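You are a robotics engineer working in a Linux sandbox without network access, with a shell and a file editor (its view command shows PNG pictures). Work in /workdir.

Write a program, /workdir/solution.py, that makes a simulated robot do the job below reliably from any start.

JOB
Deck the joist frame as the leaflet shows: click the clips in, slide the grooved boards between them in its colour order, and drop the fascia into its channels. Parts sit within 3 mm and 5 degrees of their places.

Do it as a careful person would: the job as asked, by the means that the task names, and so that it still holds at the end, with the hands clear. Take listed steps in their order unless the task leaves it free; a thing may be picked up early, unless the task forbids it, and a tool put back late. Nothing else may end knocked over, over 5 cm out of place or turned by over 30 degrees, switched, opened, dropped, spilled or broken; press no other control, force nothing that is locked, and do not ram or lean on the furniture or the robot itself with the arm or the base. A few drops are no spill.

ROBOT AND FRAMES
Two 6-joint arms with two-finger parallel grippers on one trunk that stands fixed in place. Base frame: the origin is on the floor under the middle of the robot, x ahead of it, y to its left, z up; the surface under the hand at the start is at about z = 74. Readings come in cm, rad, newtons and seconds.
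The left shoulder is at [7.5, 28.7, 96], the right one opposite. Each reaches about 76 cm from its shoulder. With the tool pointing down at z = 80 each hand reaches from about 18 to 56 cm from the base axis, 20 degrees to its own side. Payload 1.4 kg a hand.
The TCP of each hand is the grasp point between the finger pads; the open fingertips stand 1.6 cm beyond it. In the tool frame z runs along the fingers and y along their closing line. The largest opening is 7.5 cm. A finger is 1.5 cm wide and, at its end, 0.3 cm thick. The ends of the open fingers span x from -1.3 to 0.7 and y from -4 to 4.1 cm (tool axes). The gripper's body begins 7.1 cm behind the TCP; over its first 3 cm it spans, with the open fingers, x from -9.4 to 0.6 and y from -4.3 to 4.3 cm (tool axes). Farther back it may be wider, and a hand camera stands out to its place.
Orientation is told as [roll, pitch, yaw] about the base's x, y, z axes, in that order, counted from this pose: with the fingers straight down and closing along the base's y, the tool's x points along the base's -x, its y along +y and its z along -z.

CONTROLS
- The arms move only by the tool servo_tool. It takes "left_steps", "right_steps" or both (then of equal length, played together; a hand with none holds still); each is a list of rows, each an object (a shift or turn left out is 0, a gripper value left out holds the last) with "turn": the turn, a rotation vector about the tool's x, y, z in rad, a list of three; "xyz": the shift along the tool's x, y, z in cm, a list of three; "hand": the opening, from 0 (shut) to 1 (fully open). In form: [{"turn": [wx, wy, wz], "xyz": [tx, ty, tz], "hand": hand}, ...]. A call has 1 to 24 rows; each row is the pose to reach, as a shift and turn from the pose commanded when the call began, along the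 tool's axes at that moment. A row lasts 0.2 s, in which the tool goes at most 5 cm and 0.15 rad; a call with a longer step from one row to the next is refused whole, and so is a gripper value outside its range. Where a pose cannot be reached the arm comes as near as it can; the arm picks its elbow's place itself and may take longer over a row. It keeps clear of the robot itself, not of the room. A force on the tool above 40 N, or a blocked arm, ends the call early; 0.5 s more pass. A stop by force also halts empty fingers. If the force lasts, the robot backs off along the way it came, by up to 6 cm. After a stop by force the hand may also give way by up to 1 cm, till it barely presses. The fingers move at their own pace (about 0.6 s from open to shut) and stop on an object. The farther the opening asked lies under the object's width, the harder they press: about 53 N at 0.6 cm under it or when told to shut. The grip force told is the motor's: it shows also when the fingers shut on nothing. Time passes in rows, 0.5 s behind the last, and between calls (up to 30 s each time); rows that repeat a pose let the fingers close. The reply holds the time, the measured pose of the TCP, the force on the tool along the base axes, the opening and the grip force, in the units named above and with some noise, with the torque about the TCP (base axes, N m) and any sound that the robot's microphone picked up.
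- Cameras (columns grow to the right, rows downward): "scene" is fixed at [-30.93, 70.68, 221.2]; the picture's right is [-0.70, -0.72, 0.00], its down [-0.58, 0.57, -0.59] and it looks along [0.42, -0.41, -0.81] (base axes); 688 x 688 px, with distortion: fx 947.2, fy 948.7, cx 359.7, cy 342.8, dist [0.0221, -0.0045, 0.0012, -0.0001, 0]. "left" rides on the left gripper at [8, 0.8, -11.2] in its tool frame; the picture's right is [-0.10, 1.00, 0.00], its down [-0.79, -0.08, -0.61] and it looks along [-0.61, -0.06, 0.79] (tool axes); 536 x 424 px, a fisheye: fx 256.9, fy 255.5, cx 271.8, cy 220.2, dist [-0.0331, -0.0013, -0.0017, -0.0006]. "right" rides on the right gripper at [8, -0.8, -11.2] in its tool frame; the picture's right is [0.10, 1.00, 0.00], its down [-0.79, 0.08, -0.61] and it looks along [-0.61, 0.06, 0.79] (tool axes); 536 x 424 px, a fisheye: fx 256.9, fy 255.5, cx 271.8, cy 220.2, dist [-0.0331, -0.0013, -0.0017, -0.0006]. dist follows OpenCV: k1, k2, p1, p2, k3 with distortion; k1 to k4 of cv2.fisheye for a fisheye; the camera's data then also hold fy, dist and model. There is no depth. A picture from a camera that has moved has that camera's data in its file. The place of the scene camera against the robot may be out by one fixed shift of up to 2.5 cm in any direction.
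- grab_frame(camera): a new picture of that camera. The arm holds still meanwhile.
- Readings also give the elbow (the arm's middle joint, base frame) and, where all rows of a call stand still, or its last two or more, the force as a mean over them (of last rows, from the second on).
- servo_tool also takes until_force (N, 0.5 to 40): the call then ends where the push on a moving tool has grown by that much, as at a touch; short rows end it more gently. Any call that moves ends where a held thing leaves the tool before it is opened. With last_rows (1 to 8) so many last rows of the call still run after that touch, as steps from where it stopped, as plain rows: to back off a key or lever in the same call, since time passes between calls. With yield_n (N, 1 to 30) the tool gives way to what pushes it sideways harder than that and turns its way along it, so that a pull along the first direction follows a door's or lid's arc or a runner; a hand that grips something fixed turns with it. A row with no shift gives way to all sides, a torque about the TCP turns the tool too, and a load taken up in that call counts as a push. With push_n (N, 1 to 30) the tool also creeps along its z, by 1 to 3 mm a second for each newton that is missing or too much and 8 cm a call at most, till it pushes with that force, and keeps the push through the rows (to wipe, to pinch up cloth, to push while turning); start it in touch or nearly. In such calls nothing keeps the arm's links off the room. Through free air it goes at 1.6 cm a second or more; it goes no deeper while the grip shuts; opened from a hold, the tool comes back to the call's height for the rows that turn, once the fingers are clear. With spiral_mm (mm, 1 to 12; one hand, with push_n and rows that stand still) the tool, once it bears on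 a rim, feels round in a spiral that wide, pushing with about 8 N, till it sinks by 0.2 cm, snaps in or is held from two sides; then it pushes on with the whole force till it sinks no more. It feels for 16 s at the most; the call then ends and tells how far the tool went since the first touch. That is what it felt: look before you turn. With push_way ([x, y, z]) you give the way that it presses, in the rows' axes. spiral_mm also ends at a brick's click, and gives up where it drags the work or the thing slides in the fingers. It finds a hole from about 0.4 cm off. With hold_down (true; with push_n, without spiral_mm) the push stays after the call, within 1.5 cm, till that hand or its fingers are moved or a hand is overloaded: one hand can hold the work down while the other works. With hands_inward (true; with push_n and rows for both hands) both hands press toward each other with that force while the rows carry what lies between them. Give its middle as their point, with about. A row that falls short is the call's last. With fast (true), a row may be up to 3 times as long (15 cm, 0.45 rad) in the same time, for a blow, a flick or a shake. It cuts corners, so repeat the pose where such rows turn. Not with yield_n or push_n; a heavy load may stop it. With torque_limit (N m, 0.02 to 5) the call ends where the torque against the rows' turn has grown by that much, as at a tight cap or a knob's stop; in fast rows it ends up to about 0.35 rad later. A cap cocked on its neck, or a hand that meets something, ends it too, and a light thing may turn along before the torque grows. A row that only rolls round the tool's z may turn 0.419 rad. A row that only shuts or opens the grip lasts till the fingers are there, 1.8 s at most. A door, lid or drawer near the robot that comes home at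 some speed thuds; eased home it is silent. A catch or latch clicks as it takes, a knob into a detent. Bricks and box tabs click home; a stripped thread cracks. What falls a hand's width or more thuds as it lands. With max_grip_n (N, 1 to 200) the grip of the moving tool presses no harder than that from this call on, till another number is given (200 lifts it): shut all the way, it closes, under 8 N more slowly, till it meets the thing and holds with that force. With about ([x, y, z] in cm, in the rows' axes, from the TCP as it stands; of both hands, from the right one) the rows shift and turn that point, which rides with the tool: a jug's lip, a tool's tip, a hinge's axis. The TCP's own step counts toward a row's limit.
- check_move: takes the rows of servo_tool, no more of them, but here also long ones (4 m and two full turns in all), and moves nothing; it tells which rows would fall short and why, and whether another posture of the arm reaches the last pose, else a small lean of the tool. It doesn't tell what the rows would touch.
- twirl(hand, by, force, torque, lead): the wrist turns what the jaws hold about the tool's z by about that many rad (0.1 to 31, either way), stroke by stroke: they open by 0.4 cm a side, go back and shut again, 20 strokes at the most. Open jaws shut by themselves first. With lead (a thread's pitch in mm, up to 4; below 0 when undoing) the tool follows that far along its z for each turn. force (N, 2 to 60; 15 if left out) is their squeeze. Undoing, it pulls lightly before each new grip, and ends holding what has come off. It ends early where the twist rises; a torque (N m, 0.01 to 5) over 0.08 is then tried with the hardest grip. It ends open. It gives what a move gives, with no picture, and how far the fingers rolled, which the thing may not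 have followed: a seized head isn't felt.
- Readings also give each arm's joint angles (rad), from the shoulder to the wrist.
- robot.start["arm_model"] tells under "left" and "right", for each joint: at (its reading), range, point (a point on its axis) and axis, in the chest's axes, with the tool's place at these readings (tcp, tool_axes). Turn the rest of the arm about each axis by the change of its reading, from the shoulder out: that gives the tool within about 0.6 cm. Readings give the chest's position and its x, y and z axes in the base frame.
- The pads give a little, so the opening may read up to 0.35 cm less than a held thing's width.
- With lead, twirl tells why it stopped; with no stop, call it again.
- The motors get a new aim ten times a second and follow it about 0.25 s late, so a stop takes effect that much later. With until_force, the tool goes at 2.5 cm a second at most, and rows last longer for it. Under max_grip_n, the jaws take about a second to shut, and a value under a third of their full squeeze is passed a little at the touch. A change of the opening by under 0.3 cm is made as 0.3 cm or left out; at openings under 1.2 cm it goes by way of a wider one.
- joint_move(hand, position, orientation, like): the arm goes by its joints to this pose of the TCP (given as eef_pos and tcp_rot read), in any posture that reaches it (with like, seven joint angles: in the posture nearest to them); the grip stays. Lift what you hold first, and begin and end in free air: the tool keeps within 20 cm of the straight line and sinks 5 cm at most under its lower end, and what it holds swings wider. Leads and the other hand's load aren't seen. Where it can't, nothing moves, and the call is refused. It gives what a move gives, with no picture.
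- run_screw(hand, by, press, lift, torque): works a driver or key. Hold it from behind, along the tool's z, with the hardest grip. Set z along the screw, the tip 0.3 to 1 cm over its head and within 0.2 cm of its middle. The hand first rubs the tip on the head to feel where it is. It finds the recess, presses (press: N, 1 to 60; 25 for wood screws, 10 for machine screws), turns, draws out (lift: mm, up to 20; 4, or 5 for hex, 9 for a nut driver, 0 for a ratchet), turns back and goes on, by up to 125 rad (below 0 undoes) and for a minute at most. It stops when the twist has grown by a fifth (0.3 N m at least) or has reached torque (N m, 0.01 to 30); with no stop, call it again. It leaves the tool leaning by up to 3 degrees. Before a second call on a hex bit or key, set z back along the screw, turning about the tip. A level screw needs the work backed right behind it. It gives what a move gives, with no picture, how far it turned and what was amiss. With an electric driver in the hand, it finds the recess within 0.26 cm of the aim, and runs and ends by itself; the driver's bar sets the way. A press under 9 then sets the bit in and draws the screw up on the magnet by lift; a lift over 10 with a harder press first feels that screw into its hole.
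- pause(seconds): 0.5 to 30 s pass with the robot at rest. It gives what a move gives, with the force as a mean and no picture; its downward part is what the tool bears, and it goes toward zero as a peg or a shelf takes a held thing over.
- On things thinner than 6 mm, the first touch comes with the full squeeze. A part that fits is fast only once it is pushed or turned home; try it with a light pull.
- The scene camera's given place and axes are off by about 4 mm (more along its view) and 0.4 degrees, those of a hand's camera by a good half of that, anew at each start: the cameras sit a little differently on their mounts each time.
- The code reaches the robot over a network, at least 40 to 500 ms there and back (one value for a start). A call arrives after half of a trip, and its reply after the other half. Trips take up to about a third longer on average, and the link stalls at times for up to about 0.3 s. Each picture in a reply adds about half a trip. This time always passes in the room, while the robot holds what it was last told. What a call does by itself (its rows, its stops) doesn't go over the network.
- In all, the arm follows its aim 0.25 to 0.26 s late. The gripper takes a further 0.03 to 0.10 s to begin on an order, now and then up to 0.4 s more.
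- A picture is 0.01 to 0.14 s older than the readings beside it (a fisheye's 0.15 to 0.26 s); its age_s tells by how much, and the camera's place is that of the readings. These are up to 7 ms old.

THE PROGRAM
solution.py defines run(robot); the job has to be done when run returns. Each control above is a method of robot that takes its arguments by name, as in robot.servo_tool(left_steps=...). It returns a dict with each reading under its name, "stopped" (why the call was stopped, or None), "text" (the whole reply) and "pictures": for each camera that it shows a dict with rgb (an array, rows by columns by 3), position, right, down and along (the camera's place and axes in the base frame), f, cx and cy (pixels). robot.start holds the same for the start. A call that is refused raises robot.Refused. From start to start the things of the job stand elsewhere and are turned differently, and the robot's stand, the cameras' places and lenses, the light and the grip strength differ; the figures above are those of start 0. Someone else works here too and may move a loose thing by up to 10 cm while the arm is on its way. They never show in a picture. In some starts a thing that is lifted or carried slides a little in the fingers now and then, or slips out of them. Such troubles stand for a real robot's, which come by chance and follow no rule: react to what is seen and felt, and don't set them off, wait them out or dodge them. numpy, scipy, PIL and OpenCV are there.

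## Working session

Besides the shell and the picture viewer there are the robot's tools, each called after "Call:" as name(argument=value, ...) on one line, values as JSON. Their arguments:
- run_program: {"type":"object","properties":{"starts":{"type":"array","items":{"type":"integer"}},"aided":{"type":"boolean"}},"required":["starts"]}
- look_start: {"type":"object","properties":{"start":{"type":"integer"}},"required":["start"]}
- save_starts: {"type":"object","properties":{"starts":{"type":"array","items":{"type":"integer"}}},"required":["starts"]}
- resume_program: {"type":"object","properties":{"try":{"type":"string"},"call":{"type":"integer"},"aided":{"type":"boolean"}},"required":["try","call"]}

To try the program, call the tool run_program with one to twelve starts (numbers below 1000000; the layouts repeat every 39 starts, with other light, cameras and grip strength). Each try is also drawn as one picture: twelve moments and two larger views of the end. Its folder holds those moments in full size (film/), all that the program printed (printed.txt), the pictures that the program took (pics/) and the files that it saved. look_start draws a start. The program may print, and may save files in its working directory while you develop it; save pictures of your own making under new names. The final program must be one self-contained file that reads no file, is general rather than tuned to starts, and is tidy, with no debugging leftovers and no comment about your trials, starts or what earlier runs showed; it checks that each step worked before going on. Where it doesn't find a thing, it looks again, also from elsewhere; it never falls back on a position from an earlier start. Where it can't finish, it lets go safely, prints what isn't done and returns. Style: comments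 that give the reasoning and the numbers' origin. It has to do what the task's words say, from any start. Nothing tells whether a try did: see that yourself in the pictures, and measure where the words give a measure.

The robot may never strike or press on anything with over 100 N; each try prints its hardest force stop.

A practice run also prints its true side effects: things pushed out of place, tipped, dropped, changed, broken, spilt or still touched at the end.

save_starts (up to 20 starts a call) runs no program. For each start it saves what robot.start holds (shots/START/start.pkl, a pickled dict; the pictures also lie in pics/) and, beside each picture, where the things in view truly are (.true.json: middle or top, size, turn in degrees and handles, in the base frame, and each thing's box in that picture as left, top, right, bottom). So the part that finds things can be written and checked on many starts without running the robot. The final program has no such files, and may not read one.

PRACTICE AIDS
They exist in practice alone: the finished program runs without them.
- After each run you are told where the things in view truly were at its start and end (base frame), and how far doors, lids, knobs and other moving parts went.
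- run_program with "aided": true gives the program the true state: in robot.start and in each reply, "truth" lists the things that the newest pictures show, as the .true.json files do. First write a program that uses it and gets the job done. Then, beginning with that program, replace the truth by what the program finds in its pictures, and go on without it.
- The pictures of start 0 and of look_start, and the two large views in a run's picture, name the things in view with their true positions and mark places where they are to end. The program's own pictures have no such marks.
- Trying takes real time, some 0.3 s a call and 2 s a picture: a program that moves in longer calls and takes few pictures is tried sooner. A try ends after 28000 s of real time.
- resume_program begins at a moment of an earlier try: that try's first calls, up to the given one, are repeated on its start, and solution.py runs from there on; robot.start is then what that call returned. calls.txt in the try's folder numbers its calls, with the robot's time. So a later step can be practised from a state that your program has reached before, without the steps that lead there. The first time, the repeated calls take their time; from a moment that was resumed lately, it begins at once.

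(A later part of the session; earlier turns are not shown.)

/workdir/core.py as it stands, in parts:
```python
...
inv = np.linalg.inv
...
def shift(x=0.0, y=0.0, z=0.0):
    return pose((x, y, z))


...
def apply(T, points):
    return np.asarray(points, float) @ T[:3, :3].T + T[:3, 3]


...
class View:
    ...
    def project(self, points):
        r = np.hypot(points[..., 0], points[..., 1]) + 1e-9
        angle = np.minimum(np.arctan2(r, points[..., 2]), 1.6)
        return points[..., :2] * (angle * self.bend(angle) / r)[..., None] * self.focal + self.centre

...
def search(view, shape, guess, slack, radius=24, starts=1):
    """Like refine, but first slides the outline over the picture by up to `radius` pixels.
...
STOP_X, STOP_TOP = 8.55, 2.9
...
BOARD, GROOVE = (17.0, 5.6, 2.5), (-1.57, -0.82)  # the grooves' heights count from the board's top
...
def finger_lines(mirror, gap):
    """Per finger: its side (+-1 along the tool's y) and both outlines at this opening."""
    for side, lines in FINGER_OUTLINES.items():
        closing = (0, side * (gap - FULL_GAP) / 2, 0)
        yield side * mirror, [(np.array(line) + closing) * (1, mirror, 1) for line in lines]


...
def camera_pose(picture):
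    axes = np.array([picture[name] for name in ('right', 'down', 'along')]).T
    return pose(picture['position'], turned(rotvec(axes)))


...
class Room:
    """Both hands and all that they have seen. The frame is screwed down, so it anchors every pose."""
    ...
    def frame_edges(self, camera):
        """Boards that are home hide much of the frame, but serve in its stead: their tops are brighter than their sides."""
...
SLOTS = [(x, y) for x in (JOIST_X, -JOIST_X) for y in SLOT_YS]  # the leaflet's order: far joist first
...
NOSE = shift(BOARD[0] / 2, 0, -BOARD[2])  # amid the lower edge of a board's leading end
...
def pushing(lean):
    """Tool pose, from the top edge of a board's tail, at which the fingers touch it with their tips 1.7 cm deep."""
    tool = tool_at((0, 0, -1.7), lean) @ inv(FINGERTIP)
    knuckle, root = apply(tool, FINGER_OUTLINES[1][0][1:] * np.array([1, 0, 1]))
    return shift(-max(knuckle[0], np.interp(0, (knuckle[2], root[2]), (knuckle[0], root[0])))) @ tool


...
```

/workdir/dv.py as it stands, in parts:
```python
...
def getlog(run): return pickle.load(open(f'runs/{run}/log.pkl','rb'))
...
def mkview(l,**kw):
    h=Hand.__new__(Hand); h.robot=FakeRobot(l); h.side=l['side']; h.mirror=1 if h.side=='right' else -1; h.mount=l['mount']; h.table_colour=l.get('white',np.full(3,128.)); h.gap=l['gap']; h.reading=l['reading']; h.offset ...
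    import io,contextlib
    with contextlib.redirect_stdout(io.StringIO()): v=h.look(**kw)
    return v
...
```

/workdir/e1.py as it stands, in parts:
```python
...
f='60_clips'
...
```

```bash
cd /workdir && cat src/65_watch.py src/70_porter.py
```

```text
# ---------------------------------------------------------------------------
# One hand watches the other's work
# ---------------------------------------------------------------------------

WATCH_GAP = 1.5  # nearly shut, the watcher's fingers hide least
# Tool poses from which to watch: frame x, distance to the work's side, height over the frame, lean, turn to the work.
POSTS = list(itertools.product(range(-22, 3, 4), (15, 19, 23), (13, 17, 21), (20, 35), (0, 20, 40, 60)))
# How far a held thing may be from where the readings put it (cm and degrees): after a short move, after a
# long one or a slide in the fingers, and when it has just been brought from elsewhere.
NARROW, WIDE, FIRST = (0.15, 0.2, 0.2, 0.5, 1, 0.7), (0.5, 0.5, 0.6, 1, 2.5, 1.5), (1.0, 1.0, 0.6, 1.5, 2.5, 1.5)


class Watcher:
    """The idle hand's camera. The working hand's own is blind to the far end of a long part, and cannot tell
    where it is to a millimetre; part and frame in one picture from the side do.
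    """

    def __init__(self, room, worker, thing):
        self.room, self.worker, self.hand, self.thing = room, worker, room.other(worker), thing
        self.post = None

    def blocks(self, camera, tool, gap, lane=None):
        return [(inv(camera) @ tool, hand_boxes(gap)),
                (inv(camera) @ self.room.frame, self.room.fittings(lane) + FRAME_SOLIDS)]

    def choose_post(self, places, tools, gap):
        """Find the post with the best sight of the thing at these places, well clear of the worker at these tool poses."""
        room, hand, thing = self.room, self.hand, self.thing
        view = hand.view(hand.first_picture, WATCH_GAP)
        side = (inv(room.frame) @ places[0])[1, 3]
        rated = []
        for x, y, z, lean, yaw in POSTS:
            T = room.frame @ tool_at((x, side - hand.mirror * y, z), lean, hand.mirror * yaw)
            camera, merit = T @ hand.mount, np.inf
            if not view.sees(view.project(apply(inv(camera), [place[:3, 3] for place in places]))).any():
                continue
            view.blocks = []
            frame = room.frame_edges(camera).outline(view, inv(camera) @ room.frame)[2].sum()
            for place, tool in zip(places, tools):
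                view.blocks = self.blocks(camera, tool, gap)
                before = inv(camera) @ place
                seen = view.shows(apply(before, box_outline(thing, before).points)).mean()
                ends = view.shows(apply(before, corners(thing.box))).reshape(2, 4).any(1).mean()
                # Accuracy goes with what is in sight, both ends above all, and with nearness; a flat view blurs the top.
                way = (camera - place)[:3, 3]
                merit = min(merit, seen * ends * np.sqrt(frame) * min(way[2] / norm(way), 0.7) / norm(way))
            rated.append((merit, T))
        for merit, T in sorted(rated, key=lambda post: -post[0]):
            own = np.vstack([apply(T, corners(box)) for box in hand_boxes(WATCH_GAP)])
            apart = min(min(distance_to_box(own, tool, box).min() for box in hand_boxes(gap)) for tool in tools)
            apart = min([apart] + [distance_to_box(apply(tool, corners(box)), T, mine).min()
                                   for tool in tools for box in hand_boxes(gap) for mine in hand_boxes(WATCH_GAP)])
            if apart > 4 and hand.strain(T) < 1.5 and room.clearance(hand, T, WATCH_GAP) > 2.5:
                print(f'POST {merit:.3f} apart {apart:.1f}', (inv(room.frame) @ T)[:3, 3] - (0, side, 0), 'lean', round(np.degrees(np.arccos(-T[2, 2]))), 'yaw', round(heading(T @ pose(R=DOWN))))  #DBG
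                self.post = T
                return
        raise Setback(f'the {hand.side} hand finds no place to watch from')

    def take_post(self, load=None):
        """Go to the post and fix its pose by the frame, once: the work will hide most of that. `load` is the thing's pose."""
        room, hand = self.room, self.hand
        room.go(hand, self.post, WATCH_GAP)
        view = hand.look()
        view.blocks = self.blocks(hand.camera, self.worker.pose, self.worker.gap)[:1]
        if load is not None:
            view.blocks.append((inv(hand.camera) @ load, [grown(self.thing.box, 0.8)]))
        room.need_frame(hand, view)

    def measure(self, guess, slacks, lane=None):
        """The thing's pose, or None if it is not about there."""
        hand, thing = self.hand, self.thing
        view = hand.look()
        view.blocks, fits = self.blocks(hand.camera, self.worker.pose, self.worker.gap, lane), []
        for slack in slacks:
            fits.append(track(view, thing, inv(hand.camera) @ guess, slack))
            print(f'   watch {fits[-1].share:.2f}/{fits[-1].count} off {show(inv(guess) @ hand.camera @ fits[-1].T)}')  #DBG
        # Each wider slack has to explain the picture clearly better.
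        fit = fits[np.argmax([fit.hits() * 0.93 ** k for k, fit in enumerate(fits)])]
        LOG[-1].update(held=fit.T, size=thing.size, blocks=view.blocks, camera=hand.camera, guess=guess, slack=slack, frame=self.room.frame, fittings=self.room.fittings(), name=thing.name)  #DBG
        return hand.camera @ fit.T if fit.share > 0.6 and fit.count > 30 else None


# ---------------------------------------------------------------------------
# Picking up and setting down the long parts
# ---------------------------------------------------------------------------

# The table round the frame, less 3 cm at its edges, and the strip before the frame that the boards are fed along.
BENCH = ((-25.5, 12.5), (-46, 37), (-FRAME_HEIGHT, 0))
FEED_STRIP = ((-25, -10), (-9.2, 9.2), (-FRAME_HEIGHT, 5))
SPOTS = [shift(x, y, -FRAME_HEIGHT) @ spin(yaw=yaw)
         for x in range(-24, 12, 3) for y in range(-42, 37, 3) for yaw in range(0, 180, 30)]
DRAG_GAP = 2.0


def grasp(behind, depth, lean):
    """Tool pose in a long thing's axes: across its width, with the fingertips this deep under its top."""
    return tool_at((-behind, 0, -depth), lean) @ inv(FINGERTIP)


class Porter:
    """Brings a board or the fascia into a hand that can also do what comes next with it.

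    `grasps` are (cost, tool pose in the thing's axes); a way is a hand and the index of a grasp.
    """

    def __init__(self, room, thing, grasps):
        self.room, self.thing, self.grasps = room, thing, grasps
        self.barred = []  # (hand, tool pose) that the arm fell short of
        self.failures = []  # the ways that have been tried in vain; the same again would end the same
        self.all_ways = [(hand, k) for hand in room.hands for k in range(len(grasps))]
        self.hand = self.held = self.origin = self.watcher = None

    @property
    def gap(self):
        return self.thing.size[1] + 1.3

    def is_barred(self, hand, tool):
        return any(other is hand and norm((T - tool)[:3, 3]) < 3 and norm(rotvec(inv(T) @ tool)) < 0.3 for other, T in self.barred)

    def ways(self, places, among=None, flips=(0, 180), but=()):
        """The ways that can hold the thing in all these places and lift it off the first: {way: (cost, flip)}."""
        found = {}
        for hand, k in self.all_ways if among is None else among:
            cost, tool = self.grasps[k]
            cost += sum(1 + (abs(k - j) < 2) for other, j in self.failures if other is hand)
            for flip in flips:
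                tools = [place @ spin(yaw=flip) @ tool for place in places]
                tools.append(shift(z=4) @ tools[0])
                if self.is_barred(hand, tools[0]):
                    continue
                strain = 0
                for T in tools:
                    strain += hand.strain(T) / len(tools)
                    if strain == np.inf:
                        break
                else:
                    spare = min(self.room.clearance(hand, T, self.gap, (self.thing, *but)) for T in tools)
                    if spare > 0.4 and (but or self.room.in_sight(hand, shift(z=3) @ tools[0], self.thing, places[0]) > 0.6):
                        found[hand, k] = min(found.get((hand, k), (np.inf,)), (cost + strain + 3 * max(0, 2 - spare), flip))
        return found

    def room_round(self, spot, keep_clear=()):
        """How far the thing, lying there, is from all else; 0 if it is off the table."""
        room = self.room
        outline = apply(spot, self.thing.shape().points) * (1, 1, 0) + (0, 0, TABLE + 1)
        if distance_to_box(outline, room.frame, BENCH).max() > 0:
            return 0
        return min(distance_to_box(outline, T, box).min() for T, box in room.obstacles(self.thing) + [(room.frame, box) for box in keep_clear])

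    def relocate(self, onward, keep_clear=()):
        """Move the thing to a spot nearby with 2.5 cm of room all round, from which one of the `onward` ways can take it with ease."""
        thing, options = self.thing, []
        here = self.ways([thing.T])
        spots = [self.room.frame @ shift(z=thing.size[2]) @ spot for spot in SPOTS] if here else []

        def effort(spot):  # the way there, and how near the table's front edge it would come if it fell over
            brink = apply(inv(self.room.frame) @ spot, corners(thing.box))[:, 0].min() - BENCH[0][0]
            return 0.15 * norm((spot - thing.T)[:2, 3]) + 0.4 * max(0, thing.size[2] - 1 - brink)

        for extra, spot in sorted(((effort(spot), spot) for spot in spots), key=lambda pair: pair[0]):
            if len(options) > 400 or (options and extra > min(option[0] for option in options) - 1):
                break
            if self.room_round(spot, keep_clear) < 2.5:
                continue
            after = [cost + onward[way][0] - min(onward.values())[0] for way, (cost, _) in self.ways([spot], onward).items()]
            for way, (cost, flip) in self.ways([spot], here).items() if after else ():
                turn = norm(rotvec(inv(thing.T) @ spot @ spin(yaw=flip - here[way][1])))
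                options.append((extra + turn + min(after) + cost + here[way][0] - min(here.values())[0], way, spot @ spin(yaw=flip)))
        if not options:
            return self.drag()
        _, way, spot = min(options, key=lambda option: option[0])
        print('RELOCATE', self.thing.name, way[0].side, way[1], _, show(inv(self.room.frame) @ spot))  #DBG
        self.pick(way, here[way][1])
        self.put(spot)

    def approach(self, hand, tool, above, gap):
        try:
            self.room.travel(hand, hand.drawn_in(shift(z=above) @ tool), gap)
        except Setback:
            if hand.told('out of reach'):
                self.barred.append((hand, tool))
            raise

    def drawing_cost(self, hand, T):
        spare = self.room.clearance(hand, T, DRAG_GAP, [self.thing])
        return hand.strain(T) + max(0, 2 - spare) if spare > 0.3 else np.inf

    def drag(self):
        """Where the fingers cannot get astride a board, their tips draw it out by its top."""
        room, thing, options = self.room, self.thing, []
        tools = [(hand, tool_at(thing.T[:3, 3], lean, yaw) @ inv(POINT))
                 for hand in room.hands for lean in (30, 15, 0, -15, -25) for yaw in (-60, -30, 0, 30, 60)]

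        cost = self.drawing_cost
        tools = [(cost(hand, T) + cost(hand, shift(z=3) @ T), hand, T) for hand, T in tools if thing.size == BOARD]
        tools = [tool for tool in tools if tool[0] < np.inf]
        for length, angle in itertools.product((4, 6, 9) if tools else (), np.radians(range(0, 360, 30))):
            way = length * np.array([np.cos(angle), np.sin(angle), 0])
            rooms = [self.room_round(pose(part * way) @ thing.T) for part in (0, 0.25, 0.5, 0.75, 1)]
            if rooms[-1] > 1.5 and min(rooms) > min(rooms[0], 1) - 0.1:
                after = min(self.ways([pose(way) @ thing.T]).values(), default=(np.inf,))[0]
                options += [(after + 0.15 * length + first + cost(hand, pose(way) @ T), hand, T, way) for first, hand, T in tools]
        total, hand, tool, way = min(options, key=lambda option: option[0], default=(np.inf, None, None, None))
        if total == np.inf:
            raise Setback(f'no hand can move the {thing.name} to a better place')
        print('DRAG', hand.side, total, show(tool @ pose(R=DOWN)), way)  #DBG
        self.draw(hand, inv(thing.T) @ tool, [pose(way) @ thing.T])
        thing.T = None

    def draw(self, hand, tool, places):
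        """Press on the thing's top with the tool in this pose on it, and lead it through these places."""
        room, thing = self.room, self.thing
        self.approach(hand, thing.T @ tool, 3, DRAG_GAP)
        room.sight(hand, thing)
        hand.settle(shift(z=1) @ thing.T @ tool, 0.3, 2, 0.3)
        # A command 1.2 cm too deep presses with 3 to 7 N, several times the thing's weight.
        hand.slide(((thing.T @ tool - hand.pose)[2, 3] - 1.2) * UP, pace=0.8)
        touch = inv(thing.T) @ hand.pose
        hand.follow([hand.as_read(place @ inv(thing.T) @ hand.as_true(hand.aim)) for place in places], pace=0.8)
        # The table's friction holds the arm back by a centimetre, and the fingertips by 5 mm more than the readings tell.
        last_leg = ((places[-1] - [thing.T, *places][-2]) @ touch)[:3, 3]
        for _ in range(4):
            miss = ((places[-1] @ touch - hand.pose)[:3, 3] + 0.5 * last_leg / norm(last_leg)) * (1, 1, 0)
            if norm(miss) > 0.2 and norm((hand.aim - hand.reading)[:2, 3]) < 3:
                hand.slide(miss, pace=0.5)
        # It must not make up for that as it lifts.
        hand.slide((hand.reading - hand.aim)[:3, 3] * (0.8, 0.8, 0), pace=1, rest=0)
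        hand.slide(6 * UP, pace=1.5)
        thing.T = places[-1]

    def fetch(self, onward):
        """Pick the thing up in one of the `onward` ways, if need be after moving it; gives that way's flip."""
        for _ in range(3):
            self.room.find(self.thing)
            if self.thing.size == FALLEN:
                raise Setback('the fascia has fallen over')
            here = self.ways([self.thing.T], onward)
            if here:
                way = min(here, key=lambda way: here[way][0] + onward[way][0])
                print('FETCH', self.thing.name, way[0].side, way[1], here[way], onward[way])  #DBG
                self.pick(way, here[way][1])
                return onward[way][1]
            self.relocate(onward)
        raise Setback(f'the {self.thing.name} lies out of reach')

    def pick(self, way, flip):
        room, thing = self.room, self.thing
        hand, tool = way[0], self.grasps[way[1]][1]
        thing.T = thing.T @ spin(yaw=flip)
        astride = -(tool @ FINGERTIP)[2, 3]
        self.failures.append(way)
        self.approach(hand, thing.T @ tool, astride + 4, self.gap)
        room.sight(hand, thing)
        # Line up 1 cm over its top, then come down astride it.
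        for _ in range(2):
            hand.settle(shift(z=astride + 1) @ thing.T @ tool, 0.15, above=0.4)
            room.sight(hand, thing)
            if norm((thing.T @ tool - hand.pose)[:2, 3]) < 0.3:
                break
        hand.settle(thing.T @ tool, 0.3, 2, 0.25)
        if norm((thing.T @ tool - hand.pose)[:3, 3]) > 0.9:
            if hand.told('out of reach'):
                self.barred.append((hand, thing.T @ tool))
            hand.slide(5 * UP, pace=1.5)
            raise Setback(f'the fingers do not get astride the {thing.name}')
        held = inv(hand.pose) @ thing.T
        print('  grasp off', show(inv(held) @ inv(tool)))  #DBG
        hand.grip(0)
        self.hand, self.held, self.origin = hand, between_pads(held), thing.T
        thing.T = None
        if abs(hand.gap - thing.size[1]) > 0.6:
            self.let_go()
            raise Setback(f'the fingers missed the {thing.name}')
        self.failures.pop()
        hand.load, hand.cargo = thing.size[1], apply(self.held, corners(thing.box))
        hand.slide(3 * UP, pace=1.2, rest=0)

    def tool(self, place):
        """Where the tool is when the held thing is at this place."""
        return place @ inv(self.held)

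    def place(self):
        return self.hand.pose @ self.held

    def shifted(self, x=0.0, y=0.0, z=0.0):
        """The hand's command, shifted along the frame's axes."""
        return pose(self.room.frame[:3, :3] @ (x, y, z)) @ self.hand.aim

    def post_watcher(self, places):
        self.watcher = Watcher(self.room, self.hand, self.thing)
        self.watcher.choose_post(places, [self.tool(place) for place in places], self.gap)
        self.watcher.take_post(self.place())

    def watch(self, slacks=(NARROW, WIDE), lane=None):
        """Have the watcher measure the held thing; that also takes up the hand's error and any slide in the fingers."""
        T = self.watcher.measure(self.place(), slacks, lane)
        if T is None:
            raise Setback(f'the {self.thing.name} does not show in the fingers')
        self.held = inv(self.hand.pose) @ T

    def spare(self, tool):
        """How far the hand and its load are from all else with the tool in this pose."""
        room, thing = self.room, self.thing
        underside = apply(tool @ self.held @ shift(z=-thing.size[2]), thing.shape().points)
        return min(room.clearance(self.hand, tool, self.gap), *(distance_to_box(underside, T, box).min() for T, box in room.obstacles(thing)))

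    def carry(self, place, watched=False):
        """Bring the held thing here slowly and as low as it can go, so that it would not fall far if it slipped.

        Its far end may be 2 cm from where the readings put it, so it passes all else by 3.5 cm where it can.
        """
        room, hand = self.room, self.hand
        target = hand.drawn_in(self.tool(place))
        hang = self.tool(place)[2, 3] - place[2, 3] + self.thing.size[2]
        ends = [(T, self.spare(T)) for T in (hand.pose, target)]

        def free(T):
            return self.spare(T) > min(3.5, *(spare - 0.2 + 0.4 * norm((T - end)[:3, 3]) for end, spare in ends))

        for height in TABLE + hang + np.array([3, 6, 8.5, 10.5]):
            way = [hand.pose, *room.way(hand, target, height)]
            if all(free(between(a, b, part)) for a, b in zip(way, way[1:]) for part in np.arange(1, 13) / 12):
                break
        print('CARRY', self.thing.name, round(height - TABLE - hang, 1))  #DBG
        (room.go if watched else room.travel)(hand, target, height=height, pace=2.2)

    def put(self, spot):
        self.carry(shift(z=3) @ spot)
        self.hand.settle(self.tool(shift(z=1) @ spot), 0.4, 2, 0.3)
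        # The arm hangs back by half a centimetre; a command 0.8 cm too deep sets the thing down with about 1 N.
        self.hand.slide((spot[2, 3] - (self.hand.pose @ self.held)[2, 3] - 0.8) * UP, pace=0.6)
        print('  put', show(inv(spot) @ self.hand.pose @ self.held))  #DBG
        self.thing.rest_at(self.hand.pose @ self.held)
        self.let_go()

    def let_go(self):
        self.hand.grip(self.gap)
        self.hand.slide(5 * UP, pace=1.5)

    def unload(self):
        """After a setback: put what is still in the hand back where it came from."""
        if self.hand and self.hand.load:
            self.put(self.origin)
```

```bash
cd /workdir && sed -n 1,190p src/30_parts.py
```

```text
# ---------------------------------------------------------------------------
# The kit's measures, taken from pictures of it from several sides
# ---------------------------------------------------------------------------

TABLE = 74.0
# Frame axes: origin on the joists' top amid the eight slots, x towards the back stop, y to the left.
FRAME_HEIGHT = 5.0
JOIST_X, JOIST_HALF = 5.0, 1.91
SLOT_YS = (9.6, 3.2, -3.2, -9.6)
SLOT_HALF = (0.8, 0.3)
RAIL_IN, RAIL_OUT, RAIL_FRONT, RAIL_BACK = 11.52, 13.67, -8.55, 10.45
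STOP_X, STOP_TOP = 8.55, 2.9
CHANNEL_FRONT, CHANNEL_TOP = -10.65, -1.0
FRAME_BOXES = [((CHANNEL_FRONT, RAIL_BACK), (-RAIL_OUT, RAIL_OUT), (-FRAME_HEIGHT, 0)),
               ((-8.5, RAIL_BACK), (-RAIL_IN, RAIL_IN), (0, STOP_TOP))]
FRAME_SOLIDS = [((x - JOIST_HALF, x + JOIST_HALF), (-RAIL_IN, RAIL_IN), (-FRAME_HEIGHT, 0)) for x in (-JOIST_X, JOIST_X)] + \
               [((RAIL_FRONT, RAIL_BACK), y, (-FRAME_HEIGHT, 0)) for y in ((-RAIL_OUT, -RAIL_IN), (RAIL_IN, RAIL_OUT))] + \
               [((STOP_X, RAIL_BACK), (-RAIL_IN, RAIL_IN), (-FRAME_HEIGHT, STOP_TOP))]
CHANNEL_BOXES = [((CHANNEL_FRONT, RAIL_FRONT), y, (-FRAME_HEIGHT, CHANNEL_TOP)) for y in ((-RAIL_OUT, -RAIL_IN), (RAIL_IN, RAIL_OUT))]
LEAFLET_BOX = ((17, 35), (-34, 16), (-FRAME_HEIGHT, 22))  # it stands behind the frame and leans away
# The robot's own platform and shoulders, in base axes, with the margin that it keeps from them.
ROBOT_BOXES = [((-15, 16), (-45.5, 45.5), (TABLE, 90))] + [((0, 10.5), (y - 4.5, y + 4.5), (90, 104)) for y in (-30, 30)]
BOARD, GROOVE = (17.0, 5.6, 2.5), (-1.57, -0.82)  # the grooves' heights count from the board's top
STANDING, FALLEN = (25.6, 1.6, 7.5), (25.6, 7.5, 1.6)  # the fascia's size either way
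HOME = 0.15  # a board counts as home this near the back stop: half of what the job allows
# Holder axes: origin amid its top, x along the clips' fins.
HOLDER_SEATS = [(x, y) for x in (-2.5, 2.5) for y in (5.7, 1.9, -1.9, -5.7)]
# Clip axes: origin where the fin stands on the wood, x along the fin.
CLIP_TOP, CLIP_TENON = 2.45, 1.2
CLIP_BOX = ((-1.3, 1.3), (-0.95, 0.95), (-CLIP_TENON, CLIP_TOP))


def prism(plan, heights):
    """Corners of an upright prism whose plan is mirrored about x and y."""
    return np.array([(a * x, b * y, z) for x, y in plan for a in (1, -1) for b in (1, -1) for z in heights])


CLIP_PARTS = [prism([(0.77, 0.29)], (-CLIP_TENON, 0)),          # tenon
              prism([(0.81, 0.34), (1.3, 0.1)], (0, CLIP_TOP)),  # fin
              prism([(0.55, 0.94), (1.3, 0.6)], (1.14, 1.34))]   # wings


def clip_solids(x, y, z=0.0):
    """Boxes round a standing clip's fin and wings, with 1.5 mm to spare."""
    return [((x - 1.45, x + 1.45), (y - 0.45, y + 0.45), (z - 0.2, z + CLIP_TOP + 0.15)),
            ((x - 1.45, x + 1.45), (y - 1.1, y + 1.1), (z + 0.95, z + 1.55))]


def laid_box(lane, short, spare=0.0):
    """The box round a board that lies in a lane, this far short of the back stop."""
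    return grown(((STOP_X - short - BOARD[0], STOP_X - short), (lane - BOARD[1] / 2, lane + BOARD[1] / 2), (0, BOARD[2])), spare)


def frame_shape(extra_solids=(), extra_edges=()):
    edges = list(extra_edges)
    for x in (-JOIST_X, JOIST_X):
        for s in (-1, 1):
            edges.append(((x + s * JOIST_HALF, -RAIL_IN, 0), (x + s * JOIST_HALF, RAIL_IN, 0), (-s, 0, 0), 30))
            for y in SLOT_YS:
                dx, dy = s * SLOT_HALF[0], s * SLOT_HALF[1]
                edges.append(((x - 0.6, y + dy, 0), (x + 0.6, y + dy, 0), (0, s, 0), 4))
                edges.append(((x + dx, y - 0.1, 0), (x + dx, y + 0.1, 0), (s, 0, 0), 1))
    for s in (-1, 1):
        inner, outer = s * RAIL_IN, s * RAIL_OUT
        edges += [((RAIL_FRONT, outer, 0), (RAIL_BACK, outer, 0), (0, -s, 0), 30),
                  ((-3, inner, 0), (3, inner, 0), (0, s, 0), 10),
                  ((RAIL_FRONT, inner, 0), (-7, inner, 0), (0, s, 0), 3),
                  ((RAIL_FRONT, inner, 0), (RAIL_FRONT, outer, 0), (1, 0, 0), 5),
                  ((STOP_X, inner, STOP_TOP), (RAIL_BACK, inner, STOP_TOP), (0, -s, 0), 3)]
    edges.append(((STOP_X, -RAIL_IN, STOP_TOP), (STOP_X, RAIL_IN, STOP_TOP), (1, 0, 0), 24))
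    return Shape(edges, WOOD, FRAME_SOLIDS + list(extra_solids))


def blackness(colours):
    """1 for the clips' colour, which has under half of the table's brightness and none of the wood's hue."""
    green, red, _ = np.moveaxis(shade(colours), -1, 0)
    return np.clip((-0.45 - green) / 0.3, 0, 1) * (red < 0.35)


class Thing:
    """A loose box on the table. Its axes start amid its top; `T` is where it was last seen.

    `colour` is the shade of its top, and `spread` how far its hue may stray from that. Its edges show `inset`
    inside their places: they are slightly rounded, and blur eats into a dark thing.
    """

    def __init__(self, name, size, tint, colour, spread=0.12, inset=0.03):
        self.name, self.size, self.tint, self.colour = name, size, tint, np.array(colour)
        self.spread, self.inset = spread, inset
        self.groove = GROOVE if size == BOARD else ()
        self.seats = []  # where clips stand on it
        self.T = None

    @property
    def box(self):
        length, width, height = self.size
        return (-length / 2, length / 2), (-width / 2, width / 2), (-height, 0)

    @property
    def height(self):
        return TABLE + self.size[2]

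    @property
    def solids(self):
        return [box for seat in self.seats for box in clip_solids(*seat)]

    def rest_at(self, T):
        self.T = shift(*T[:2, 3], self.height) @ spin(yaw=heading(T))

    def shape(self, seen=None):
        """The top's edges. Given its pose before the camera, those over a side in sight go by brightness."""
        edges, half = [], np.array([self.size[0] / 2, self.size[1] / 2, 0])
        for axis in (0, 1):
            run = half * np.eye(3)[1 - axis]
            for out in (np.eye(3)[axis], -np.eye(3)[axis]):
                edges.append((half * out - run, half * out + run, -out, max(6, int(3 * self.size[1 - axis]))))
        shape = Shape(edges, self.tint, self.solids)
        if seen is not None:
            ways = inv(seen)[:3, 3] - shape.points
            # The side's height as an angle; 0.008 rad are two pixels.
            shape.tints[self.size[2] * (ways * -shape.bright).sum(1) / (ways ** 2).sum(1) > 0.008] = LIGHT
        return shape

    def likeness(self, colours):
        # The arms' shadows can halve the brightness, but leave the hue alone.
        own = np.exp(-0.5 * norm((shade(colours) - self.colour) / (0.6, self.spread, self.spread), axis=-1) ** 2)
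        return np.maximum(own, blackness(colours)) if self.seats else own

    def cues(self):
        """Colours to expect: its own on its top, and black amid each clip."""
        points = self.shape().points
        cues = [(self.likeness, np.vstack([0.4 * points, 0.8 * points]))]
        return cues + [(blackness, np.array([(x, y, CLIP_TOP / 2) for x, y in self.seats]))] * bool(self.seats)

    def shows(self, view, fit):
        """Whether a fit has most of the outline in sight, on edges and round the right colours."""
        ratings = []
        for rate, spots in self.cues():
            spots = apply(fit.T, spots)
            pixels = view.project(spots[view.shows(spots)])
            ratings.append(np.quantile(rate(sample(view.colour, pixels)), 0.7) if len(pixels) else 0)
        print(f'   {self.name} {fit.share:.2f}/{fit.count} like', np.array(ratings))  #DBG
        return fit.count > 0.55 * len(self.shape().points) and fit.share > 0.75 and min(ratings) > 0.3


# Outline of the open right gripper as its camera sees it (tool axes; the left one is its mirror
# image): per finger the pad's far edge and the outer edge, each from the tip back.
FINGER_OUTLINES = {
    -1: ([(0.26, -3.78, 1.79), (-1.15, -3.75, 1.04), (-4.47, -3.92, -2.98)],
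         [(0.58, -4.02, 1.59), (0.60, -4.50, -1.19), (0.52, -6.12, -4.90), (0.35, -6.27, -6.10)]),
    1: ([(0.33, 3.82, 1.73), (-0.75, 3.74, 1.39), (-5.04, 3.97, -3.61)],
        [(0.64, 4.01, 1.44), (0.64, 4.48, -1.20), (0.65, 6.28, -5.55)])}
FULL_GAP = 7.5
FINGERTIP = shift(0.6, 0, 1.6)  # its corner on the camera's side, the lowest point of a leaning finger
POINT = shift(0.26, 0, 1.79)    # that of an upright one


def finger_lines(mirror, gap):
    """Per finger: its side (+-1 along the tool's y) and both outlines at this opening."""
    for side, lines in FINGER_OUTLINES.items():
        closing = (0, side * (gap - FULL_GAP) / 2, 0)
        yield side * mirror, [(np.array(line) + closing) * (1, mirror, 1) for line in lines]


def hand_hull(mirror, gap):
    """Balls (centre in tool axes, radius) round the camera, its bracket, the wrist, the fingers and the body."""
    balls = [(8.8, -0.7 * mirror, -12.3, 2.0), (4, 0, -13, 1.0), (0, 0, -21, 4.5)]
    for s in (-1, 1):
        balls += [(x, s * (gap / 2 + r), z, r) for x, z, r in ((0, 1.3, 0.15), (0.2, -1.2, 0.4), (-2.6, -1.2, 0.4),
                                                               (0, -3.5, 0.8), (-0.6, -5.5, 1.2), (-6, -5.5, 1.2))]
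        balls.append((-8.4, s * 3.3, -8, 1.2))
    return np.array(balls)


def hand_boxes(gap):
    """Boxes (tool axes) round the fingers' ends, their roots, the body, the wrist and the camera."""
    tips, roots = gap / 2 + 0.9, gap / 2 + 2.6
    return [((-3.4, 0.9), (-tips, tips), (-1.3, 1.9)), ((-6.5, 0.9), (-roots, roots), (-7, -1.3)),
            ((-9.6, 2), (-5, 5), (-10.5, -6.5)), ((-6, 6), (-6, 6), (-28, -10.5)), ((0, 10.3), (-2.3, 2.3), (-14, -10.6))]


def finger_shape(mirror, gap):
    edges = []
    for side, lines in finger_lines(mirror, gap):
        for line, bright in zip(lines, (-side, side)):
            for a, b in zip(line, line[1:]):
                edges.append((a + 0.1 * (b - a), b - 0.1 * (b - a), (0, bright, 0), 8))
    return Shape(edges, LIGHT)
```

```bash
cd /workdir && cat dv.py; sed -n 600,668p runs/067_start1010/trace.txt | cut -c1-170
```

```text
from core import *
from PIL import Image
from lib import sheet
def getlog(run): return pickle.load(open(f'runs/{run}/log.pkl','rb'))
class FakeRobot:
    def __init__(s,l): s.l=l
    def grab_frame(s,camera): return {'pictures':{camera:s.l['picture']}}
def mkview(l,**kw):
    h=Hand.__new__(Hand); h.robot=FakeRobot(l); h.side=l['side']; h.mirror=1 if h.side=='right' else -1; h.mount=l['mount']; h.table_colour=l.get('white',np.full(3,128.)); h.gap=l['gap']; h.reading=l['reading']; h.offset=np.zeros(3); h.twist=np.eye(3); h.reply={'time_s':0}; h.given_mount=inv(l['reading'])@camera_pose(l['picture'])
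    import io,contextlib
    with contextlib.redirect_stdout(io.StringIO()): v=h.look(**kw)
    return v
def overlay(v,items,box=None,k=3,g=1.4,mask=False,label=None):
    im=(255*(v.rgb/255.)**(1/g)).astype(np.uint8)
    if mask: im[v.free==0]=(im[v.free==0]*.6+np.array([0,0,100])*.4).astype(np.uint8)
    im=cv2.resize(im,None,fx=k,fy=k,interpolation=cv2.INTER_CUBIC)
    for shape,T in items:
        px,n,seen=shape.outline(v,T)
        for (u,w),s in zip(px,seen):
            if abs(u)<2000 and abs(w)<2000: cv2.circle(im,(int((u+.5)*k),int((w+.5)*k)),1,(0,255,255) if s else (255,0,0),-1)
    if box is not None: im=im[int(box[1]*k):int(box[3]*k),int(box[0]*k):int(box[2]*k)]
    im=np.ascontiguousarray(im[::-1,::-1])
    if label is not None: cv2.putText(im,str(label),(5,20),0,.6,(0,0,255),2)
    return im
CARRY beige board 10.5
   l t=478.5 n=21 at [34.91 18.9  86.46] lag [-0.36  0.32 -0.38] F [ 1.8  0.4 -0.6] gap 5.58/50  
   l t=483.2 n=21 at [19.2   0.48 84.31] lag [-0.18  0.34 -0.03] F [ 0.6 -0.3 -0.9] gap 5.58/50  
POST 0.064 apart 7.6 [ -2. -19.  21.] lean 20 yaw 20
   r t=492.0 n=13 at [ 41.43 -18.79 100.15] lag [0.08 0.08 0.15] F [ 2.3 -0.2  1.9] gap 1.55/0  
   pic 83 right
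   frame 0.98/190 offset [ 0.17 -0.11 -0.19] twist [-2.46  0.71  4.06]
   pic 84 right
   watch 0.94/110 off [ 0.29  0.06 -0.21] [1.21 0.58 1.04]
  arm error [ 0.   -0.04 -0.16]
   l t=494.2 n=5 at [20.72  0.16 81.83] lag [-0.57  0.34 -0.14] F [-0.8 -0.1  0.5] gap 5.58/50  
   l t=495.2 n=2 at [20.96  0.27 81.79] lag [-0.72  0.47 -0.33] F [ 0.3  1.  -2.2] gap 5.58/50  
   pic 85 right
   watch 0.73/123 off [ 0.15 -0.09  0.01] [ 0.02  0.22 -0.19]
   watch 0.75/123 off [ 0.15 -0.1   0.02] [-0.01  0.2  -0.24]
  nose [-7.32  0.07  0.32] [ 0.6   0.64 -0.02]
   l t=497.0 n=2 at [20.98  0.22 81.94] lag [-0.72  0.46 -0.46] F [ 0.3 -1.6 -2.2] gap 5.58/50  
   l t=498.0 n=2 at [20.96  0.22 81.82] lag [-0.72  0.46 -0.55] F [ 1.1 -1.8 -0.8] gap 5.58/50  
   pic 86 right
   watch 0.86/122 off [-0.23  0.15 -0.02] [ 0.16 -0.32 -0.25]
   watch 0.87/122 off [-0.22  0.26 -0.17] [ 0.27 -1.   -0.66]
  nose [-7.51  0.12  0.5 ] [ 0.93 -0.14 -0.38]
  nose [-7.51  0.12  0.5 ] [ 0.93 -0.14 -0.38]
  nose [-7.51  0.12  0.5 ] [ 0.93 -0.14 -0.38]
   l t=501.1 n=8 at [22.44 -0.01 81.3 ] lag [-0.6   0.23  0.03] F [ 0.1 -0.2 -0.6] gap 5.58/50  
   pic 87 right
   watch 0.89/114 off [-0.05 -0.06 -0.  ] [ 0.25 -0.15 -0.4 ]
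   watch 0.91/113 off [-0.06 -0.06  0.  ] [ 0.21 -0.47 -0.68]
  nose [-6.06 -0.18  0.14] [ 0.54 -0.85 -0.55]
  nose [-6.06 -0.18  0.14] [ 0.54 -0.85 -0.55]
  nose [-6.06 -0.18  0.14] [ 0.54 -0.85 -0.55]
   l t=506.8 n=21 at [24.26  0.31 81.33] lag [-0.54  0.37 -0.04] F [-4.1  3.4  1.1] gap 5.58/50  
  nose [-4.26  0.12  0.01] [ 0.77 -0.22 -0.67]
  nose [-4.26  0.12  0.01] [ 0.77 -0.22 -0.67]
   l t=508.5 n=6 at [27.38  0.16 81.33] lag [-0.42  0.22 -0.04] F [-3.8  5.   0.5] gap 5.58/49  
  nose [-1.14  0.04  0.01] [ 0.78 -0.22 -0.39]
  nose [-1.14  0.04  0.01] [ 0.78 -0.22 -0.39]
   l t=510.3 n=6 at [30.35  0.16 81.32] lag [-0.45  0.22 -0.05] F [-2.2  0.2  1.1] gap 5.58/50  
  nose [1.83 0.08 0.03] [ 0.89 -0.33 -0.27]
  nose [1.83 0.08 0.03] [ 0.89 -0.33 -0.27]
   pic 88 right
   watch 0.88/118 off [ 0.01 -0.1   0.08] [0.01 0.07 0.19]
   watch 0.88/118 off [ 0.02 -0.17  0.17] [0.11 0.72 0.66]
  nose [1.84 0.   0.1 ] [ 0.89 -0.26 -0.08]
  nose [1.84 0.   0.1 ] [ 0.89 -0.26 -0.08]
  miss [0. 0. 0.] [-0.2  -1.54  0.08]
   l t=512.1 n=2 at [30.32  0.1  81.28] lag [-0.42  0.16  0.08] F [ 0.7 -0.9  3.1] gap 5.58/50  
   pic 89 right
   watch 0.88/121 off [0.07 0.09 0.01] [0.09 0.63 0.4 ]
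   watch 0.88/128 off [0.09 0.01 0.1 ] [0.66 1.45 0.96]
  nose [1.88 0.04 0.16] [ 0.69 -0.32  0.17]
  nose [1.88 0.04 0.16] [ 0.69 -0.32  0.17]
  miss [0. 0. 0.] [ 0.01 -0.64 -0.16]
  nose [1.88 0.04 0.16] [ 0.69 -0.32  0.17]
   l t=515.1 n=7 at [31.87  0.21 81.25] lag [-0.98  0.27  0.05] F [-2.3  0.5  1.5] gap 5.58/50  
   pic 90 right
   watch 0.83/130 off [-0.1  -0.13  0.05] [ 0.03 -0.02 -0.22]
   watch 0.83/132 off [-0.1  -0.16  0.08] [ 0.18  0.14 -0.12]
  nose [ 3.34 -0.01  0.17] [ 0.84 -0.34 -0.05]
   l t=517.2 n=3 at [32.58  0.26 81.26] lag [-0.94  0.32  0.06] F [-2.3  0.5  0.5] gap 5.58/50  
   pic 91 right
   watch 0.84/122 off [ 0.01 -0.03  0.02] [-0.07  0.05  0.08]
   watch 0.84/122 off [ 0.01 -0.05  0.04] [-0.11  0.19  0.19]
  nose [4.05 0.04 0.17] [ 0.82 -0.18  0.08]
  nose [4.05 0.04 0.17] [ 0.82 -0.18  0.08]
  nose [4.05 0.04 0.17] [ 0.82 -0.18  0.08]
   l t=518.9 n=1 at [32.54  0.22 81.3 ] lag [-0.51  0.06  0.1 ] F [ 3.2 -2.9  2.8] gap 5.58/50  
   l t=520.3 n=3 at [32.61  0.1  81.21] lag [-0.44 -0.06  0.01] F [-0.2 -0.1  0.5] gap 6.16/0  
   l t=522.2 n=7 at [30.63  0.41 85.04] lag [-0.42  0.25 -0.67] F [ 0.5 -0.4 -1.1] gap 6.88/0  
```

```bash
cd /workdir && cat > q31.py <<'EOF'
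from dv import *
import glob,json,sys
L=getlog('067_start1010'); ref=[l for l in L if l['side']=='right' and 'held' in l][0]
room=Room.__new__(Room); room.frame=ref['frame']; room.parked=[]; room.clicked=list(SLOTS); room.laid={6.4:0,0.0:4.8}
given=inv(ref['reading'])@camera_pose(ref['picture'])
def load(n):
    j=json.load(open(f'runs/066_start1010/pics/{n}_right.json')); j['rgb']=np.array(Image.open(f'runs/066_start1010/pics/{n}_right.png').convert('RGB'))
    for k,v in ref['picture'].items(): j.setdefault(k,v)
    rd=camera_pose(j)@inv(given)
    return mkview(dict(ref,picture=j,reading=rd,gap=1.5)),rd
v,rd=load(384); c=rd@ref['mount']; f=search(v,room.frame_edges(c),inv(c)@room.frame,(1,1,1,3,3,3),starts=16); T0=room.frame@inv(f.T)
fix=T0@inv(c)
def draw(v,cam,tool,box):
    k=5
    im=(255*(v.rgb/255.)**(1/1.6)).astype(np.uint8); im=cv2.resize(im,None,fx=k,fy=k,interpolation=cv2.INTER_CUBIC)
    for side,lines in finger_lines(-1,3.4):
        for line in lines:
            px=v.project(apply(inv(cam)@tool,line))
            cv2.polylines(im,[((px+.5)*k).astype(np.int32)],False,(0,255,255),1)
    return np.ascontiguousarray(im[box[1]*k:box[3]*k,box[0]*k:box[2]*k][::-1,::-1])
def pusher(lean,short,above): return room.frame@shift(STOP_X-short,0,above)@inv(NOSE)@shift(-BOARD[0]/2)@pushing(lean)
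ims=[]
box=(390,50,520,190)
for i in (92,93):
    l=L[i]; v=mkview(l); 
    ims.append(draw(v,l['camera'],pusher(35,{92:6.5,93:2}[i],4),box))
for n,s in ((343,5.3),(349,2)):
    v,rd=load(n); cam=fix@rd@ref['mount']
    ims.append(draw(v,cam,pusher(35,s,4),box))
Image.fromarray(np.vstack([np.hstack(ims[:2]),np.hstack(ims[2:])])).save('v/a.png')
EOF
python q31.py
```

```text
(no output)
```

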